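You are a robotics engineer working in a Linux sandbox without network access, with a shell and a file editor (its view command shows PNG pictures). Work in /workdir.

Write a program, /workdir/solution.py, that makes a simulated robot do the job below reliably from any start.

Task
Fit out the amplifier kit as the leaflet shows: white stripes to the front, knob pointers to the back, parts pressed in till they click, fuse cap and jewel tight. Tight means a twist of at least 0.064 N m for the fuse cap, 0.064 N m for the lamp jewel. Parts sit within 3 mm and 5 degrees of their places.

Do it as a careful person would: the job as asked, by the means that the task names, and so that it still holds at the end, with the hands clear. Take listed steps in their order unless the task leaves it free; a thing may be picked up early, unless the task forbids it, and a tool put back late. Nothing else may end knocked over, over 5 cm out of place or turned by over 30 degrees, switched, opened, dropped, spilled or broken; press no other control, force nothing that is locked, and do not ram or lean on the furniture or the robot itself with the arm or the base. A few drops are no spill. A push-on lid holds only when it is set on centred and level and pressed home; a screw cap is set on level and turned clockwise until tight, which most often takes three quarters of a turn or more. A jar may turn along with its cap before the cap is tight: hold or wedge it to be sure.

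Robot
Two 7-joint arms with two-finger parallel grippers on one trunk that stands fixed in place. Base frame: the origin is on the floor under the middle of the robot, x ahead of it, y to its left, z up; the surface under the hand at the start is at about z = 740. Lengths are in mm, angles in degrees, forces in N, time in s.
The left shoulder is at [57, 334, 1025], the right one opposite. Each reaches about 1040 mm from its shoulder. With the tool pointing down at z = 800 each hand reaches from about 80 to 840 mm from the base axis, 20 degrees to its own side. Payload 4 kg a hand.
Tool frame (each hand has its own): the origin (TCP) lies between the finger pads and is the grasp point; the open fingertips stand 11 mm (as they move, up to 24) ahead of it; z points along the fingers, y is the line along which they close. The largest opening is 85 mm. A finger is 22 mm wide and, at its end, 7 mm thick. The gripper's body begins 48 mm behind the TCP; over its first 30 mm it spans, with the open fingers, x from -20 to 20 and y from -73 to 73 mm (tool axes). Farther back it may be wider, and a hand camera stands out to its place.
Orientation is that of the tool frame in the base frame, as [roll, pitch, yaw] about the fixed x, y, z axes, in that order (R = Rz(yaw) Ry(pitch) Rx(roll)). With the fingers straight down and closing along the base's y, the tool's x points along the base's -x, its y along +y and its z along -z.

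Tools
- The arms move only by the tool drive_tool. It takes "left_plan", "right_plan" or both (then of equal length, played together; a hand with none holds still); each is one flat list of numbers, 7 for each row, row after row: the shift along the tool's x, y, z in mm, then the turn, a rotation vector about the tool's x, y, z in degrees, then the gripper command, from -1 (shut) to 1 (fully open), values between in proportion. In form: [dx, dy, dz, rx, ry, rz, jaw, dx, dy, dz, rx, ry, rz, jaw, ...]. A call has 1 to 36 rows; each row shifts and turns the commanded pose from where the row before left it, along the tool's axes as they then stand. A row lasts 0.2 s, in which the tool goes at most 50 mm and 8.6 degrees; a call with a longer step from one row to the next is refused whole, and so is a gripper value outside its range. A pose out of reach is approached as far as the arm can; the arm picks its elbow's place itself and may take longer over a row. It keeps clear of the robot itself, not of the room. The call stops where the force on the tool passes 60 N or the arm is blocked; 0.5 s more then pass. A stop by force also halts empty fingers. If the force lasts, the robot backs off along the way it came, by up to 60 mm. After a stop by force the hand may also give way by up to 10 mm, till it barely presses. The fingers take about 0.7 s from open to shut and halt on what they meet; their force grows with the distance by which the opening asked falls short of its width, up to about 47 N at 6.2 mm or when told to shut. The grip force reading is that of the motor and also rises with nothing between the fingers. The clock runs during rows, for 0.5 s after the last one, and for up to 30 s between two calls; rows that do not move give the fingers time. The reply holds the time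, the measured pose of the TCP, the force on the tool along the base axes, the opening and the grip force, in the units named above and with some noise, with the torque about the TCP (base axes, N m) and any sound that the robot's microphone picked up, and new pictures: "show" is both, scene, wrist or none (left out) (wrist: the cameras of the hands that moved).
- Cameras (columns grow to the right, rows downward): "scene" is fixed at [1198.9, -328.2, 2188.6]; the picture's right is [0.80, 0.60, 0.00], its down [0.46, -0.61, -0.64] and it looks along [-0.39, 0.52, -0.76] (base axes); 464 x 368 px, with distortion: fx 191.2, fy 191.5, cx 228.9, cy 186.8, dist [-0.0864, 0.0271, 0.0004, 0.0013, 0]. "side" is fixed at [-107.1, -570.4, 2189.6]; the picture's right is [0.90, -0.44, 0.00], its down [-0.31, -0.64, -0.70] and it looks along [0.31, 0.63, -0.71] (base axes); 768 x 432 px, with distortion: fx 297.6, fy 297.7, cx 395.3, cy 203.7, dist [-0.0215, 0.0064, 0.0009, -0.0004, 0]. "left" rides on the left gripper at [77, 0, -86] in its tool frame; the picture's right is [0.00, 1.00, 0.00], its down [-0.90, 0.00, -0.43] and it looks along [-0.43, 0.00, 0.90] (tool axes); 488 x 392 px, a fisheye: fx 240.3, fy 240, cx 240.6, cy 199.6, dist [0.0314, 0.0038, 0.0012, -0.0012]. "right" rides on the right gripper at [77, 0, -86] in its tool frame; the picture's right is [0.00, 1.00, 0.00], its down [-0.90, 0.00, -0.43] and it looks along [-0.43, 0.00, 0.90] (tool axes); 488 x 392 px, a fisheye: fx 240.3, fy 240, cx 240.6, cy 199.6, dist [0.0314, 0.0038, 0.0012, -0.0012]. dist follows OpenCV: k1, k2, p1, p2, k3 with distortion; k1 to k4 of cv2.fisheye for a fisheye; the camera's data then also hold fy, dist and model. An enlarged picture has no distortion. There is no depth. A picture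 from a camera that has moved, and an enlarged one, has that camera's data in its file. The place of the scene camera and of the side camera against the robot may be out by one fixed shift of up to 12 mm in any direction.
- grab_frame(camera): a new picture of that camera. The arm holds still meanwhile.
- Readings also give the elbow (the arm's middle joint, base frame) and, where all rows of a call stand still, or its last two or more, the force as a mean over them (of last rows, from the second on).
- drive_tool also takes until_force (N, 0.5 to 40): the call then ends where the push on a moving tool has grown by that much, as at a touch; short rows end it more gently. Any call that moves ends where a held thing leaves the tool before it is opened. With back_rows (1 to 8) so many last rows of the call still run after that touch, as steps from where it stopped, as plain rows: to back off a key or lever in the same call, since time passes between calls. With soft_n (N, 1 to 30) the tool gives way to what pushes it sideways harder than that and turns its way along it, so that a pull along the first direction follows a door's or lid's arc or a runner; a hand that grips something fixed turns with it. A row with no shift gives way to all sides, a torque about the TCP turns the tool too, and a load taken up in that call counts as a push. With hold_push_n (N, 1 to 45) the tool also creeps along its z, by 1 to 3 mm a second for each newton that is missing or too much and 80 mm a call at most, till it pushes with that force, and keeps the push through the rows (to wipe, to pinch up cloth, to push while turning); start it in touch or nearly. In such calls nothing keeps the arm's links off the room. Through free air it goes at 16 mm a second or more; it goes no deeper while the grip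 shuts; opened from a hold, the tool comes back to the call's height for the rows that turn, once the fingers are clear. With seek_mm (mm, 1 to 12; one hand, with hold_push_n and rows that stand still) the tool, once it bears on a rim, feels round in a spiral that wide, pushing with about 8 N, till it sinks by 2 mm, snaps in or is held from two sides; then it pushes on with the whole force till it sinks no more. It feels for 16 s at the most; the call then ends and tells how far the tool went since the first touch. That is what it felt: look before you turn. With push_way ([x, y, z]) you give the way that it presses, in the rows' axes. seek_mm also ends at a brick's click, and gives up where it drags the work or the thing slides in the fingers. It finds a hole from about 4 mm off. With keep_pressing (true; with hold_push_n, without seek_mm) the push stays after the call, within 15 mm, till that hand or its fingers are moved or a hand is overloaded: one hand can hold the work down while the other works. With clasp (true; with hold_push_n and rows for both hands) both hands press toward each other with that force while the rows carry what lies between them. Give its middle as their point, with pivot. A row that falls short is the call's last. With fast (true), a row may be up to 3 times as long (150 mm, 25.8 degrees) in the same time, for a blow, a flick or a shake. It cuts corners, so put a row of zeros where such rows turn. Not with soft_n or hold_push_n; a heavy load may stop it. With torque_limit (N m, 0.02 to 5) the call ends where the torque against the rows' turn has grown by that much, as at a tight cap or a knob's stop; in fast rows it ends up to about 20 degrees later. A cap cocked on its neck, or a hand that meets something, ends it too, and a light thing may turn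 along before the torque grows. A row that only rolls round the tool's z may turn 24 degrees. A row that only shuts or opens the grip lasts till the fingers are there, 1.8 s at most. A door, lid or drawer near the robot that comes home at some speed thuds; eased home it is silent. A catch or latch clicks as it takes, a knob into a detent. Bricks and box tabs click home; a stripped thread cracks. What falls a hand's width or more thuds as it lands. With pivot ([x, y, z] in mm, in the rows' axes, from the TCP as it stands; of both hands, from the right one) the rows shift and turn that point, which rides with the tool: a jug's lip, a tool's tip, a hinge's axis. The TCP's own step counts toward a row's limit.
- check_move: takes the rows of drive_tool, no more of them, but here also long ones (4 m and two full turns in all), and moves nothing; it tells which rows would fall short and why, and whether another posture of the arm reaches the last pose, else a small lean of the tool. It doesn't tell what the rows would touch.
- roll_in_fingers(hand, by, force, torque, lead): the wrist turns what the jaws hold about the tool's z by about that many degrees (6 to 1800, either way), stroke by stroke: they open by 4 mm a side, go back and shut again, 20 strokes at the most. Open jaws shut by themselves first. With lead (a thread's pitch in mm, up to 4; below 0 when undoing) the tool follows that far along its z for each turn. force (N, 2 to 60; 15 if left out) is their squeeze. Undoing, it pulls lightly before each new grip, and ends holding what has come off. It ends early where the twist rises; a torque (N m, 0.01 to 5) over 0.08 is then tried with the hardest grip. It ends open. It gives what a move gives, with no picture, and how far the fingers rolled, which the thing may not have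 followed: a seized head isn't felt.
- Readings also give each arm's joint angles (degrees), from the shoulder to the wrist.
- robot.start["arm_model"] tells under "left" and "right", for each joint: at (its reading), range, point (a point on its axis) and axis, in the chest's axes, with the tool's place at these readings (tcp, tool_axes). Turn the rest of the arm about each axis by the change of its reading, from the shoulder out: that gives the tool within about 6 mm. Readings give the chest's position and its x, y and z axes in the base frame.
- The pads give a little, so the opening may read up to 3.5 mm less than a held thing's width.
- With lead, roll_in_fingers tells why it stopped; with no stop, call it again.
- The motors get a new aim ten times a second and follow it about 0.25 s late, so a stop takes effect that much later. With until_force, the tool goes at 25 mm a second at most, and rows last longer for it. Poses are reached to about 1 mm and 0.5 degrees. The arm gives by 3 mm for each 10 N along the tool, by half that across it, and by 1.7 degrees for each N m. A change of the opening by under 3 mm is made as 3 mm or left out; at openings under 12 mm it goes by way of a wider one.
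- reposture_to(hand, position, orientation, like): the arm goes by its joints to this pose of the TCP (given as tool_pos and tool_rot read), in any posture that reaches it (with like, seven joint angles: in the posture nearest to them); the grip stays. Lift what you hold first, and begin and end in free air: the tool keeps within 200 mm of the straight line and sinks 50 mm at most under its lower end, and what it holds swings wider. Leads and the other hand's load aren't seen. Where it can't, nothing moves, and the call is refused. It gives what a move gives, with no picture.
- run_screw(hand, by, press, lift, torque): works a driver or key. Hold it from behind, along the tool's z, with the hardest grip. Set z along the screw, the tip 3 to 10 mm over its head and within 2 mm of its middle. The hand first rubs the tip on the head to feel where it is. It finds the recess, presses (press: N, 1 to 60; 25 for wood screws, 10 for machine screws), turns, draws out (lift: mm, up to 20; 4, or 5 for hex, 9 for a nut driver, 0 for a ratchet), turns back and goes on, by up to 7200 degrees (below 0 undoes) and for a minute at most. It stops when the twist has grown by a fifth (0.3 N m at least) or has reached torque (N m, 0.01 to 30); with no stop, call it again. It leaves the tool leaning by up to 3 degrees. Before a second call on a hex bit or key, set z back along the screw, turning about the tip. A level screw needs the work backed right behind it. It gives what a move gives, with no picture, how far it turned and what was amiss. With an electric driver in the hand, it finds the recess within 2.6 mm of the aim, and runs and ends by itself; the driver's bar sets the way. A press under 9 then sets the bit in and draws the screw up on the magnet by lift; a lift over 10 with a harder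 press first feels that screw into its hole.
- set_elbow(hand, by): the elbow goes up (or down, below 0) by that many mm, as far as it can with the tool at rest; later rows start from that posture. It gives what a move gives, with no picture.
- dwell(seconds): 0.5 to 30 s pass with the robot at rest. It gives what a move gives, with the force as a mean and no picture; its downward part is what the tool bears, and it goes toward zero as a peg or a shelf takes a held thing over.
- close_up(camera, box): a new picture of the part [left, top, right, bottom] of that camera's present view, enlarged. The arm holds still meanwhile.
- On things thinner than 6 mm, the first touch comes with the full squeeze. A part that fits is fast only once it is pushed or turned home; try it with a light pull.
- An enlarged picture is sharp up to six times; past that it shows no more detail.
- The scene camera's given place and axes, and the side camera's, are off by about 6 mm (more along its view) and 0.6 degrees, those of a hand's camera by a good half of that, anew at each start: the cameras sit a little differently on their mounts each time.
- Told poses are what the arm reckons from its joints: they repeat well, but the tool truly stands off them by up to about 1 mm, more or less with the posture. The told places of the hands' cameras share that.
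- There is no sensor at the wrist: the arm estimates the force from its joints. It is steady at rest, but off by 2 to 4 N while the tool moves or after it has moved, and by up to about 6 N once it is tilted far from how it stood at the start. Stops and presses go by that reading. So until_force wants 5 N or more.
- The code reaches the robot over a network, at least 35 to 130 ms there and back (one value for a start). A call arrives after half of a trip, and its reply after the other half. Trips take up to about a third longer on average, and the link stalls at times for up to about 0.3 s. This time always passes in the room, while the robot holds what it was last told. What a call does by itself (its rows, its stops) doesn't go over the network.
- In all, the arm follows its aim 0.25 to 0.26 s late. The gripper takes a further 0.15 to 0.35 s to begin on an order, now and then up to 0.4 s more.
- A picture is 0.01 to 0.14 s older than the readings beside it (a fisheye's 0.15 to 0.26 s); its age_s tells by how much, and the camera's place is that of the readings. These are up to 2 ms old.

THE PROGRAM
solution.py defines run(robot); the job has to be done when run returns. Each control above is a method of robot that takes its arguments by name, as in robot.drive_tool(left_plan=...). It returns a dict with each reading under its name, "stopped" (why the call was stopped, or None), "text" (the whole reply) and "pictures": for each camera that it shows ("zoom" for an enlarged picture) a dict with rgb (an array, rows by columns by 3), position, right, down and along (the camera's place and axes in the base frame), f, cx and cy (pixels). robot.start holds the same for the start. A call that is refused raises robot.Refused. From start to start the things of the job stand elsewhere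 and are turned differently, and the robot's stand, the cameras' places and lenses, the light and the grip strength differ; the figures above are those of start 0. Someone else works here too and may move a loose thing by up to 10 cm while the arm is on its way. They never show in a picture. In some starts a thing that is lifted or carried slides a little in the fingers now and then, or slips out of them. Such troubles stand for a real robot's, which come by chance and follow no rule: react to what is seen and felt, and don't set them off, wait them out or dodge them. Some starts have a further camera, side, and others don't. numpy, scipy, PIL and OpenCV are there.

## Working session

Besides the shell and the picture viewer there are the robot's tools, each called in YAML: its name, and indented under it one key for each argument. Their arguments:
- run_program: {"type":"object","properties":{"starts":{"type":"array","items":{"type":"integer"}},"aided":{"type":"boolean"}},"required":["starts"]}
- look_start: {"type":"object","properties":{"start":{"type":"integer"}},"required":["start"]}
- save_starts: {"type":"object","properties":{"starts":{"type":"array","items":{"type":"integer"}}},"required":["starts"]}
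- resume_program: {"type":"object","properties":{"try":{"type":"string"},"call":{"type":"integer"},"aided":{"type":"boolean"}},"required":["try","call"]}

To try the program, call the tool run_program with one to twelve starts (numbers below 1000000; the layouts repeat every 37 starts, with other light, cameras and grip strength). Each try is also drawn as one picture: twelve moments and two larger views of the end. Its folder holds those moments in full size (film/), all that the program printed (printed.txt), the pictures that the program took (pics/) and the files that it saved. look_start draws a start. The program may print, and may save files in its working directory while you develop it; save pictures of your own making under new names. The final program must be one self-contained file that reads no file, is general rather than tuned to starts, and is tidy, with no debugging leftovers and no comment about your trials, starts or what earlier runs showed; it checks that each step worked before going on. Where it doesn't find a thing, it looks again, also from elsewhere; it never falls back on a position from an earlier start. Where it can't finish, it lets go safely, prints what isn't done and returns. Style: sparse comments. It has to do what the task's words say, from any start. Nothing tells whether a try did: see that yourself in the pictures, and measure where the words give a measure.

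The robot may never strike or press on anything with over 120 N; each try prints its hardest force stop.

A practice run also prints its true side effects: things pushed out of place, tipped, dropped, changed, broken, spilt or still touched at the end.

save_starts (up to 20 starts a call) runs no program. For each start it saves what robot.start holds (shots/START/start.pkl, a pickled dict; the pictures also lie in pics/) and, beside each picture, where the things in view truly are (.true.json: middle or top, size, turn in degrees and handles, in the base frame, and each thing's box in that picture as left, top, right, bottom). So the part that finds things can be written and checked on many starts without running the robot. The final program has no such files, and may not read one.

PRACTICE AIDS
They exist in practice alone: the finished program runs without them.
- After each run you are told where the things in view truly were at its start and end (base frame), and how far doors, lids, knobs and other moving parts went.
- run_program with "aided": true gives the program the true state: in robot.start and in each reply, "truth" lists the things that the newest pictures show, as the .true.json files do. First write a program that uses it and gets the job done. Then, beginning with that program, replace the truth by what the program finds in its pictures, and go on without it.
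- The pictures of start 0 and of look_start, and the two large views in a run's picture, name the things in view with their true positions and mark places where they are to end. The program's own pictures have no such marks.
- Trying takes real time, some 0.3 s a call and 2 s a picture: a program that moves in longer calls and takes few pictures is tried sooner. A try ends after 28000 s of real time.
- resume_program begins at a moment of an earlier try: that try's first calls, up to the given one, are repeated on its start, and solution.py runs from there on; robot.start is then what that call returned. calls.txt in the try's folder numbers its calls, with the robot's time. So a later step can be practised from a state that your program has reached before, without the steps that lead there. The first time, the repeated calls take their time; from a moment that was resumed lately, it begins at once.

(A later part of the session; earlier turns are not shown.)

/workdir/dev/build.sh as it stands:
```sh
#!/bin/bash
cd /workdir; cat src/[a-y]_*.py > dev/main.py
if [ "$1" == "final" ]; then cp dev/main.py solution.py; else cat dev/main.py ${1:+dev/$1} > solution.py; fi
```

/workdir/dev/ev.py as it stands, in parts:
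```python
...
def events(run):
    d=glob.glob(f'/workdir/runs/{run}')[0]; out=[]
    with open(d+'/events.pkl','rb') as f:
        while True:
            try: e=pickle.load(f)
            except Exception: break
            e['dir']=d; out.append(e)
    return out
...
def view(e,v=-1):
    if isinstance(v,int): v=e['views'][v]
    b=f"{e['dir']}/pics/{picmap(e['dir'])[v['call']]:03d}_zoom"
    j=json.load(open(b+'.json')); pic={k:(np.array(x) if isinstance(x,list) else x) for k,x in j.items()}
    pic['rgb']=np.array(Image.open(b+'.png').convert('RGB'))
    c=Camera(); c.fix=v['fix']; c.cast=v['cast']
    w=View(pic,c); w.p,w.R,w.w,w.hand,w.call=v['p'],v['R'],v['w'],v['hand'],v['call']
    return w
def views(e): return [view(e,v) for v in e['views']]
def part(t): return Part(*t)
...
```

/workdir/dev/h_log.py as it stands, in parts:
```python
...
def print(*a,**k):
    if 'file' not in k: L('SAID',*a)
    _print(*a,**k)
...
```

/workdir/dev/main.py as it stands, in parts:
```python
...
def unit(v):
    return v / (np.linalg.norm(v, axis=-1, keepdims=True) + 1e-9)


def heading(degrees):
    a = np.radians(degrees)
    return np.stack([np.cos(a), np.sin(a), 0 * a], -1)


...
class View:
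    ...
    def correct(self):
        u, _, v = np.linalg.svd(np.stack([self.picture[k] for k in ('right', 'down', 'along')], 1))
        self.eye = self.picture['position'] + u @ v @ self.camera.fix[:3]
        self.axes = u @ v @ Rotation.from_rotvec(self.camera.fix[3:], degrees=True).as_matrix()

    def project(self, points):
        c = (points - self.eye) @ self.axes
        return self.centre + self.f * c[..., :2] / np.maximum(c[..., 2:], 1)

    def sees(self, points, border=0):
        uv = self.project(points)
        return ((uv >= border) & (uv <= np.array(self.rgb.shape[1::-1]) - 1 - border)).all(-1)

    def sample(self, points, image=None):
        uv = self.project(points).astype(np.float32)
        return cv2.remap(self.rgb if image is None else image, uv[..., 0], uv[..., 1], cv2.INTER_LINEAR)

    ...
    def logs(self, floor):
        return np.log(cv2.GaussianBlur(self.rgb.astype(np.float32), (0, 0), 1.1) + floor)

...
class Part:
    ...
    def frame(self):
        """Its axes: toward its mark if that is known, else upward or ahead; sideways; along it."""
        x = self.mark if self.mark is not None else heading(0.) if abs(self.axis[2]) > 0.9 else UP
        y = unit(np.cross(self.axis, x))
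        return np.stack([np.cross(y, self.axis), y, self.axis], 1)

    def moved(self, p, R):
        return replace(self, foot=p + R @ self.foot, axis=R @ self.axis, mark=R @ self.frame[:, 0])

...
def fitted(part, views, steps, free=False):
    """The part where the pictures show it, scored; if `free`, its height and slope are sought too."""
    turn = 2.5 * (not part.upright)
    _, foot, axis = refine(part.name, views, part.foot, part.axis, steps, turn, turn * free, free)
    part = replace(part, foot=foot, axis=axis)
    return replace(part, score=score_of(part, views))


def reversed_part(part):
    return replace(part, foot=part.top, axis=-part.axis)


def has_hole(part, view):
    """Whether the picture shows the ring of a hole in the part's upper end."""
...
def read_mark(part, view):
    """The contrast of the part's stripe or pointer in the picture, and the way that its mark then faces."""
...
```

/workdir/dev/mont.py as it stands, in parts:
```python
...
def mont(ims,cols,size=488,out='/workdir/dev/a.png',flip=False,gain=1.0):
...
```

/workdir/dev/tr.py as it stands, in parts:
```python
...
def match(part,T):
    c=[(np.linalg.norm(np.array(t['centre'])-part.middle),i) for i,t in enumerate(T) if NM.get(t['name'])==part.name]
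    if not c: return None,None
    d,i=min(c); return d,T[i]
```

```bash
cd /workdir/dev && cat mont.py tr.py draw.py | head -70; cat t26.py t25.py; grep -h "examine shield\|examine cap" ../runs/030_start{4,7,22,6,30}/log.txt | cut -c1-140 | awk 'NR<=14 || NR%8==0' | head -40
```

```text
import cv2,numpy as np,pickle
def mont(ims,cols,size=488,out='/workdir/dev/a.png',flip=False,gain=1.0):
    t=[]
    for a in ims:
        if flip: a=a[::-1,::-1]
        h,w=a.shape[:2]; s=size/max(h,w)
        b=cv2.resize(np.ascontiguousarray(a),(int(w*s),int(h*s)),interpolation=cv2.INTER_CUBIC if s>1 else cv2.INTER_AREA)
        if b.ndim==2: b=np.dstack([b]*3)
        c=np.zeros((size,size,3),np.uint8); c[:b.shape[0],:b.shape[1]]=np.clip(b*gain,0,255); t.append(c)
    while len(t)%cols: t.append(np.zeros_like(t[0]))
    a=np.vstack([np.hstack(t[i:i+cols]) for i in range(0,len(t),cols)])
    cv2.imwrite(out,a[...,::-1])
def load(f):
    return [list(s['pictures'].values())[0] for s in pickle.load(open(f,'rb'))]
import numpy as np
from scipy.spatial.transform import Rotation
NM={'rectifier valve':'rectifier','output valve':'output','plug-in capacitor':'capacitor','preamp valve':'preamp','valve shield':'shield','mains fuse':'fuse','control knob':'knob','fuse cap':'cap','lamp jewel':'jewel'}
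def match(part,T):
    c=[(np.linalg.norm(np.array(t['centre'])-part.middle),i) for i,t in enumerate(T) if NM.get(t['name'])==part.name]
    if not c: return None,None
    d,i=min(c); return d,T[i]
import numpy as np, cv2
from main import *
def draw(view, items, scale=1, gain=None):
    im=view.rgb.astype(float); im=np.clip(im*(gain or 215/np.percentile(im,99)),0,255).astype(np.uint8)
    im=cv2.resize(im,None,fx=scale,fy=scale,interpolation=cv2.INTER_CUBIC)
    for it in items:
        name,foot,axis=it[:3]
        P,l,w=outline(name,view,np.array([foot],float),np.array([axis],float)); uv=(view.project(P[0])+0.5)*scale-0.5
        for (x,y),b,ww in zip(uv,l[0],w[0].sum(-1)):
            if ww<=1e-4: continue
            if b<BINS:
                a=b*np.pi/BINS; d=np.array([-np.sin(a),np.cos(a)])*2.5
                cv2.line(im,tuple(((np.r_[x,y]-d)*16).astype(int).tolist()),tuple(((np.r_[x,y]+d)*16).astype(int).tolist()),(0,255,255),1,cv2.LINE_AA,4)
            else: cv2.circle(im,(int(x),int(y)),1,(255,0,255),-1)
        if len(it)>3:
            x,y=(view.project(np.array(foot,float))+0.5)*scale; cv2.putText(im,it[3],(int(x)-20,int(y)-8),0,0.4,(255,255,0),1,cv2.LINE_AA)
    return im
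from t23 import *
import main
ims=[]
for d in sorted(glob.glob('/workdir/runs/030_*')):
    for e in events(d.split('/')[-1]):
        if e['kind']=='hold' and e['held'][0]=='knob': v=view(e); p=part(e['held']).moved(v.p,v.R); ref=part(e['now']).moved(v.p,v.R)
        elif e['kind']=='mark' and e['part'][0]=='knob': v=view(e); p=ref=part(e['part'])
        else: continue
        t=near(e,p); con,m=main.read_mark(replace(p,mark=None),v)
        if ref.mark is None: continue
        dd=wrap(bearing(m)-bearing(ref.mark))
        if con<0.25 or abs(dd)>1.5:
            print(d[-7:],e['call'],e['kind'],round(con,2),round(dd,1),t and round(wrap(bearing(m)-t['yaw']+90),1))
            ims.append(draw(v,[(p.name,p.foot,p.axis)],1))
mont(ims[:10],5,300)
from t24 import *
for a in ((-14,0,6,1),(-14,-4,6,1),(-14,0,6,0.7),(-14,-4,6,1,1.1,2),(-14,0,10,1,1.1,2),(-20,-4,10,1,1.1,2)): ev(str(a),sym(*a))
f=sym(-14,-4,6,1); rows=ev('x',f); ok=(rows[:,1]>0.28)&(abs(rows[:,2])<28)&np.array([a[2]=='hover' for a in A])
ims=[]
for k in np.argsort(-abs(rows[:,0])*ok)[:8]:
    d,c,tag,p,v,t=A[k]; print(d,c,tag,p.name,rows[k],t['tilt'],(p.middle-t['centre'])@v.R)
    q=f(p,v); im=draw(v,[(q.name,q.foot,q.axis)],2); u,w=(v.project(p.foot+25*UP)*2).astype(int); h=int(v.f*2*32/np.linalg.norm(v.eye-p.foot-25*UP))
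    ims.append(im[max(w-h,0):w+h,max(u-h,0):u+h])
mont(ims,4,350)
 174  297.7  examine shield 0.82->1.05 [ 720.9 -298.1  758.5] [ 0.1 -1.  -0. ] err [-1.1 -0.1  0.5] tilt 90/90
 761 1282.1  examine shield 0.00->0.55 [ 397.3 -495.   780. ] [0. 0. 1.] err [-2.7 -1.   0. ] tilt 180/0
 786 1336.4  examine shield 0.84->0.54 [ 398.4 -494.6  780. ] [0. 0. 1.] err [-1.6 -0.6  0. ] tilt 180/0
 868 1457.4  examine shield 0.89->0.68 [ 398.4 -493.6  780. ] [-0. -0. -1.] err [-1.6  0.4  0. ] tilt 180/180
 887 1489.2  examine shield 0.73->0.34 [778.8 -57.  758.5] [-0.  1.  0.] no truth
 899 1510.5  examine shield 0.71->0.39 [ 783.  -221.   758.5] [-0.01  1.    0.  ] no truth
 911 1531.7  examine shield 0.65->0.29 [781.5  91.  758.5] [-0.07 -1.    0.  ] no truth
 927 1569.5  examine shield 0.00->0.14 [ 414.6 -512.5  758.5] [ 0.73 -0.68  0.  ] no truth
 950 1609.4  examine shield 0.91->0.60 [ 398.  -494.4  780. ] [0. 0. 1.] err [-2.  -0.4  0. ] tilt 180/0
1032 1738.9  examine shield 0.81->0.58 [ 398.6 -493.8  780. ] [0. 0. 1.] err [-1.4  0.2  0. ] tilt 180/0
1046 1766.3  examine shield 0.68->0.44 [ 782.7 -224.6  758.5] [0. 1. 0.] no truth
1060 1790.5  examine shield 0.66->0.33 [784.2  91.8 758.5] [ 0. -1.  0.] no truth
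1078 1819.3  examine shield 0.64->0.27 [ 783.2 -118.4  758.5] [0. 1. 0.] no truth
1171 1957.6  examine shield 1.03->0.68 [ 398.7 -494.1  780. ] [-0. -0. -1.] err [-1.3 -0.1  0. ] tilt 180/180
1206 2016.7  examine shield 0.65->0.37 [778.8 -63.6 758.5] [0. 1. 0.] no truth
1413 2384.8  examine shield 0.00->0.12 [ 415.6 -509.3  758.5] [ 0.83 -0.56  0.  ] no truth
1628 2766.4  examine shield 0.34->0.32 [ 531.6 -482.7  764.5] [-1.    0.01  0.  ] no truth
1910 3232.6  examine shield 0.59->0.29 [779.4  89.2 758.5] [ 0.01 -1.    0.  ] no truth
2132 3624.1  examine shield 0.75->0.57 [ 398.6 -494.4  780. ] [0. 0. 1.] err [-1.4 -0.4  0. ] tilt 180/0
2419 4107.9  examine shield 0.70->0.45 [801.8 127.  758.5] [1.   0.02 0.  ] no truth
2908 4906.5  examine cap 0.45->0.33 [571.6  50.8 813.8] [0. 0. 1.] no truth
3103 5224.5  examine cap 0.51->0.47 [596.7 101.3 813.8] [0. 0. 1.] no truth
3243 5425.0  examine cap 0.71->0.38 [ 579.4 -289.9  751.5] [-1.    0.01  0.  ] no truth
3427 5699.2  examine cap 0.91->0.46 [ 402.1 -521.8  751.5] [-0.22  0.98  0.  ] no truth
3522 5842.7  examine cap 0.35->0.12 [ 519.1 -336.4  763.8] [0. 0. 1.] no truth
3714 6164.7  examine cap 0.61->0.48 [ 568.2 -270.9  807.5] [-1.    0.08  0.  ] no truth
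3971 6548.0  examine cap 0.64->0.49 [ 567.4 -270.1  807.5] [-0.96  0.27  0.  ] no truth
4137 6786.4  examine cap 0.54->0.31 [ 422.5 -513.   757.8] [0. 0. 1.] no truth
4325 7067.4  examine cap 1.14->0.22 [730.4 256.4 751.5] [-1.   -0.05  0.  ] no truth
4685 7677.0  examine cap 0.34->0.02 [ 752.9 -359.8  757.8] [0. 0. 1.] no truth
1417 2628.2  examine capacitor 0.99->1.24 [576.6 275.5 782.5] [0. 0. 1.] err [0.6 0.5 0.5] tilt 0/0
```

```bash
cd /workdir && dev/build.sh h_log.py && cd dev && cat > t28.py <<'E'
from ev import *
ims=[]
for run in ('026_start4','026_start7','030_start4','030_start7','030_start6','030_start30'):
    n=0
    for e in events(run):
        if e['kind']!='examine' or e['part'][0]!='shield' or e['score']<0.5: continue
        p=Part(*e['part'][:3]); d,t=match(p,e['truth'])
        if d is None or d>6: continue
        n+=1
        if n>3: break
        for v in views(e):
            for end in (p,reversed_part(p)):
                f=unit(v.eye-end.top)@end.axis
                if f>0.3 and v.sees(end.top):
                    L=v.logs(12).mean(-1)
                    ring=lambda r: v.sample(end.top+(np.array(r)[:,None,None]*heading(np.arange(0.,360,10)))@end.frame.T,L)
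                    a=ring([10,11.5,13,14.5]); h=ring([2,4,6])
                    print(run,e['call'],t['tilt'],'same' if end is p else 'rev','f %.2f'%f,'ann',np.percentile(a,(10,50,90)).round(2),'hole',np.percentile(h,(10,50,90)).round(2),'ref %.2f'%np.median(L), 'hashole',has_hole(end,v))
                    u,w=v.project(end.top).astype(int); s=int(v.f*35/np.linalg.norm(v.eye-end.top))
                    im=v.rgb[max(w-s,0):w+s,max(u-s,0):u+s].copy(); im=cv2.resize(im,(200,200)); cv2.putText(im,str(len(ims)),(4,14),0,0.5,(255,255,0),1); ims.append(im)
mont(ims,7,200)
E
python t28.py | cat -n
```

```text
     1	026_start4 240 0 same f 0.81 ann [4.17 4.2  4.3 ] hole [3.39 3.58 3.71] ref 4.05 hashole True
     2	026_start4 240 0 same f 0.80 ann [4.43 4.5  4.61] hole [3.47 3.58 3.67] ref 4.19 hashole True
     3	026_start4 248 0 same f 0.79 ann [4.17 4.23 4.26] hole [3.02 3.07 3.17] ref 4.15 hashole True
     4	026_start4 248 0 same f 0.80 ann [4.34 4.38 4.42] hole [3.02 3.03 3.06] ref 4.26 hashole True
     5	026_start4 260 0 same f 0.78 ann [4.32 4.36 4.39] hole [3.07 3.21 3.33] ref 4.34 hashole True
     6	026_start4 260 0 same f 0.78 ann [4.41 4.45 4.5 ] hole [3.03 3.09 3.15] ref 4.28 hashole True
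     7	026_start7 995 0 same f 0.82 ann [4.17 4.2  4.24] hole [3.1  3.14 3.19] ref 4.24 hashole True
     8	026_start7 995 0 same f 0.78 ann [4.42 4.47 4.53] hole [3.13 3.19 3.25] ref 4.29 hashole True
     9	026_start7 1019 0 same f 0.81 ann [4.29 4.31 4.33] hole [3.1  3.17 3.29] ref 4.23 hashole True
    10	026_start7 1019 0 same f 0.80 ann [4.24 4.38 4.42] hole [3.11 3.16 3.2 ] ref 4.27 hashole True
    11	026_start7 1044 0 same f 0.82 ann [4.15 4.17 4.19] hole [3.08 3.12 3.18] ref 4.18 hashole True
    12	026_start7 1044 0 same f 0.85 ann [4.36 4.48 4.56] hole [3.12 3.16 3.2 ] ref 4.23 hashole True
    13	030_start4 174 90 rev f 0.63 ann [3.73 3.86 3.96] hole [3.64 3.78 3.85] ref 3.94 hashole False
    14	030_start4 761 180 same f 0.84 ann [3.3  3.68 3.91] hole [3.72 3.82 3.88] ref 4.30 hashole False
    15	030_start4 761 180 same f 0.79 ann [3.38 3.54 3.78] hole [3.57 3.62 3.7 ] ref 4.38 hashole False
    16	030_start4 786 180 same f 0.84 ann [3.29 3.63 3.88] hole [3.73 3.82 3.86] ref 4.32 hashole False
    17	030_start4 786 180 same f 0.85 ann [3.38 3.53 3.67] hole [3.61 3.64 3.67] ref 4.28 hashole False
    18	030_start7 150 90 same f 0.35 ann [3.65 3.72 3.84] hole [3.07 3.17 3.44] ref 4.02 hashole True
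    19	030_start7 150 90 same f 0.35 ann [4.06 4.15 4.24] hole [3.31 3.41 4.08] ref 4.24 hashole True
    20	030_start7 150 90 same f 0.71 ann [3.9  3.97 4.01] hole [3.43 3.47 3.51] ref 4.01 hashole True
    21	030_start7 865 0 same f 0.79 ann [4.12 4.17 4.21] hole [3.43 3.57 3.64] ref 4.21 hashole True
    22	030_start7 865 0 same f 0.80 ann [4.56 4.62 4.69] hole [3.46 3.59 3.68] ref 4.34 hashole True
    23	030_start6 1965 0 same f 0.81 ann [4.29 4.32 4.35] hole [3.41 3.53 3.61] ref 4.25 hashole True
    24	030_start6 1965 0 same f 0.79 ann [4.35 4.38 4.43] hole [3.35 3.48 3.57] ref 4.20 hashole True
    25	030_start30 722 0 same f 0.81 ann [4.33 4.37 4.42] hole [3.51 3.67 3.81] ref 4.34 hashole True
    26	030_start30 722 0 same f 0.82 ann [4.53 4.57 4.6 ] hole [3.53 3.7  3.85] ref 4.40 hashole True
```

View /workdir/dev/a.png

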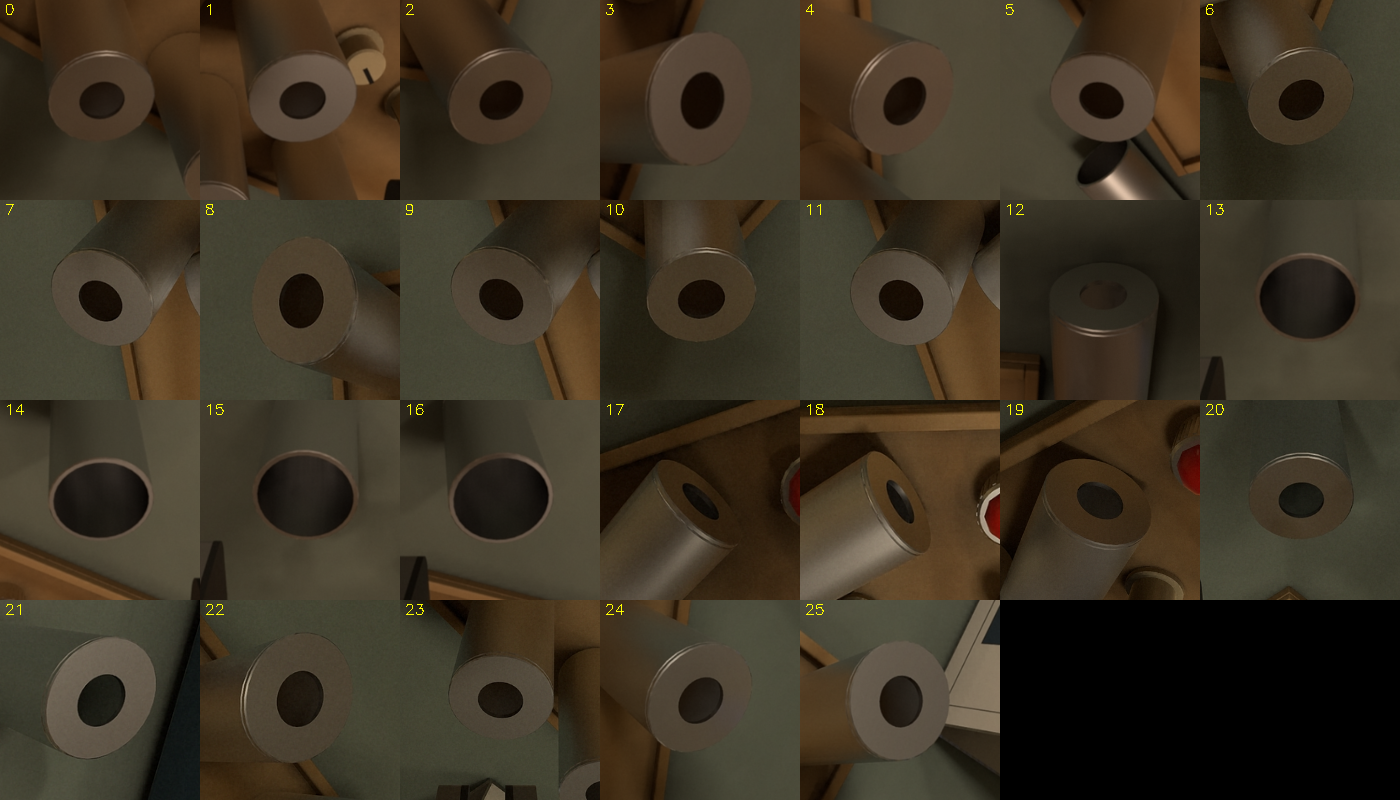

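```bash
cd /workdir/dev && cat > t29.py <<'E'
from ev import *
from collections import defaultdict
S=defaultdict(list); K=[]
for d in sorted(glob.glob('/workdir/runs/030_*')):
    for e in events(d.split('/')[-1]):
        if e['kind']=='reach':
            p=part(e['part']); dd,t=match(p,e['truth'])
            if dd is None or dd>8: continue
            v=view(e); c=np.array(t['centre'])
            n=fitted(p,[v],(0.4,0.2)); w=part(e['fit'])
            S[p.name+('' if p.upright else '_L')+('_H' if p.home else '')].append([*(np.linalg.norm((m-c)[:2]) for m in (p.middle,n.middle,(p.middle+n.middle)/2,w.middle,(p.middle+w.middle)/2)),n.score,w.score])
        if e['kind']=='survey':
            V=views(e)[-4:]
            for p in map(part,e['parts']):
                if p.name=='knob': K.append(max(read_mark(p,v)[0] for v in V))
for k,a in S.items():
    a=np.array(a); print(f'{k:12s}',len(a),'rms prior/narrow/avg/wide/avg',np.sqrt((a[:,:5]**2).mean(0)),'max',a[:,:5].max(0),'min score',a[:,5:].min(0))
print(np.sort(K))
E
python t29.py
```

```text
rectifier    9 rms prior/narrow/avg/wide/avg [1.11 0.87 0.86 0.81 0.85] max [1.58 1.42 1.28 1.43 1.3 ] min score [0.65 0.64]
rectifier_H  3 rms prior/narrow/avg/wide/avg [0.87 1.08 0.91 1.37 1.03] max [1.02 1.23 1.06 1.65 1.29] min score [0.5  0.51]
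output       15 rms prior/narrow/avg/wide/avg [0.98 0.82 0.79 0.83 0.79] max [1.7  1.43 1.13 1.37 1.17] min score [0.97 0.96]
capacitor    16 rms prior/narrow/avg/wide/avg [0.94 0.94 0.81 0.95 0.82] max [1.94 1.82 1.8  1.78 1.78] min score [0.87 0.9 ]
preamp       33 rms prior/narrow/avg/wide/avg [1.13 1.08 1.01 1.85 1.27] max [2.58 2.05 2.03 9.12 5.08] min score [0.11 0.22]
preamp_L     18 rms prior/narrow/avg/wide/avg [1.02 1.06 0.91 1.48 0.98] max [1.61 3.04 2.2  3.69 2.51] min score [0.97 0.99]
shield       33 rms prior/narrow/avg/wide/avg [1.43 0.97 1.04 0.96 1.03] max [2.53 1.52 1.8  1.7  1.81] min score [0.56 0.55]
fuse         9 rms prior/narrow/avg/wide/avg [1.41 1.1  1.1  3.07 1.73] max [2.6  2.05 2.12 6.96 3.38] min score [0.47 0.54]
knob         11 rms prior/narrow/avg/wide/avg [1.33 1.04 1.06 1.01 1.06] max [2.09 1.9  1.86 1.86 1.84] min score [0.75 0.76]
knob_H       1 rms prior/narrow/avg/wide/avg [0.57 0.35 0.43 0.46 0.51] max [0.57 0.35 0.43 0.46 0.51] min score [0.93 0.91]
preamp_H     12 rms prior/narrow/avg/wide/avg [0.83 1.2  0.96 1.15 0.92] max [1.08 1.56 1.31 1.54 1.23] min score [0.68 0.68]
output_L     15 rms prior/narrow/avg/wide/avg [1.59 1.42 1.36 1.46 1.23] max [2.48 2.57 1.95 3.1  1.97] min score [0.86 0.82]
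output_H     3 rms prior/narrow/avg/wide/avg [1.02 1.76 1.34 1.71 1.33] max [1.24 2.24 1.67 2.16 1.65] min score [0.95 0.97]
capacitor_L  1 rms prior/narrow/avg/wide/avg [1.39 2.02 1.7  0.85 1.11] max [1.39 2.02 1.7  0.85 1.11] min score [1.44 1.39]
capacitor_H  1 rms prior/narrow/avg/wide/avg [0.69 0.69 0.61 0.62 0.56] max [0.69 0.69 0.61 0.62 0.56] min score [0.81 0.83]
shield_L     2 rms prior/narrow/avg/wide/avg [2.46 1.26 1.82 0.93 1.58] max [3.3  1.75 2.48 1.16 2.09] min score [0.93 1.11]
[0. 0. 0. 0. 0. 0. 0. 0. 0. 0. 0. 0. 0. 0. 0. 0. 0. 0. 0. 0. 0. 0. 0. 0. 0. 0. 0. 0. 0. 0. 0. 0.]
```

```bash
cd /workdir/dev && cat > t30.py <<'E'
from ev import *
for d in sorted(glob.glob('/workdir/runs/030_*')):
    K=[];M=[];H=[]
    for e in events(d.split('/')[-1]):
        if e['kind']=='survey':
            V=views(e)[12:22]; V=[V[i] for i in (3,4,8,9)]
            fx=e['fixes']
            for v in V: v.camera.fix=fx[v.hand][0]; v.correct()
            K=[max(read_mark(p,v)[0] for v in V) for p in map(part,e['parts']) if p.name=='knob']
        if e['kind']=='mark' and e['part'][0]=='knob': M.append(read_mark(part(e['part']),view(e))[0])
        if e['kind']=='hold' and e['held'][0]=='knob': v=view(e); H.append(read_mark(part(e['held']).moved(v.p,v.R),v)[0])
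    print(d[-7:],np.array(K),np.array(M),np.array(H))
E
python t30.py
```

```text
start18 [0.8 0.7 0.9 0.8] [1.02 1.   1.27 1.21 1.18] [1.05 1.01 1.12 1.1  0.63 0.56 0.58 0.63]
start22 [1.18 1.31 1.19 1.18] [1.2  1.27 1.22 1.09] [0.94 0.89 0.82 1.01 0.78 0.01 0.98 1.01]
start25 [1.26 1.41 1.43 1.37] [1.19 1.14 1.05 1.11] [0.47 0.36 0.93 0.67 0.5  0.35 0.45 0.57]
start30 [1.28 1.14 1.23 1.2 ] [1.29 1.15 1.12 1.18] [0.34 0.34 0.42 0.26 0.4  0.41 0.5  0.5 ]
start31 [1.05 1.17 1.09 1.08] [1.14 1.11 1.07 1.07] [0.82 0.95 0.38 0.23 0.85 0.97 0.44 0.81]
_start4 [0.93 0.87 1.   0.92] [0.81 1.18 1.06 1.03] [0.46 0.19 0.29 0.4  0.46 0.44 0.34 0.56]
_start6 [1.28 1.49 1.44 1.39] [0.5  0.5  0.49 0.47] [0.45 0.86 0.52 0.79 0.45 0.71 0.18 0.24]
_start7 [1.44 1.47 1.42 1.43] [0.83 0.95 1.1  0.91] [0.67 0.6  0.7  0.69 0.39 0.2  0.34 0.39]
```

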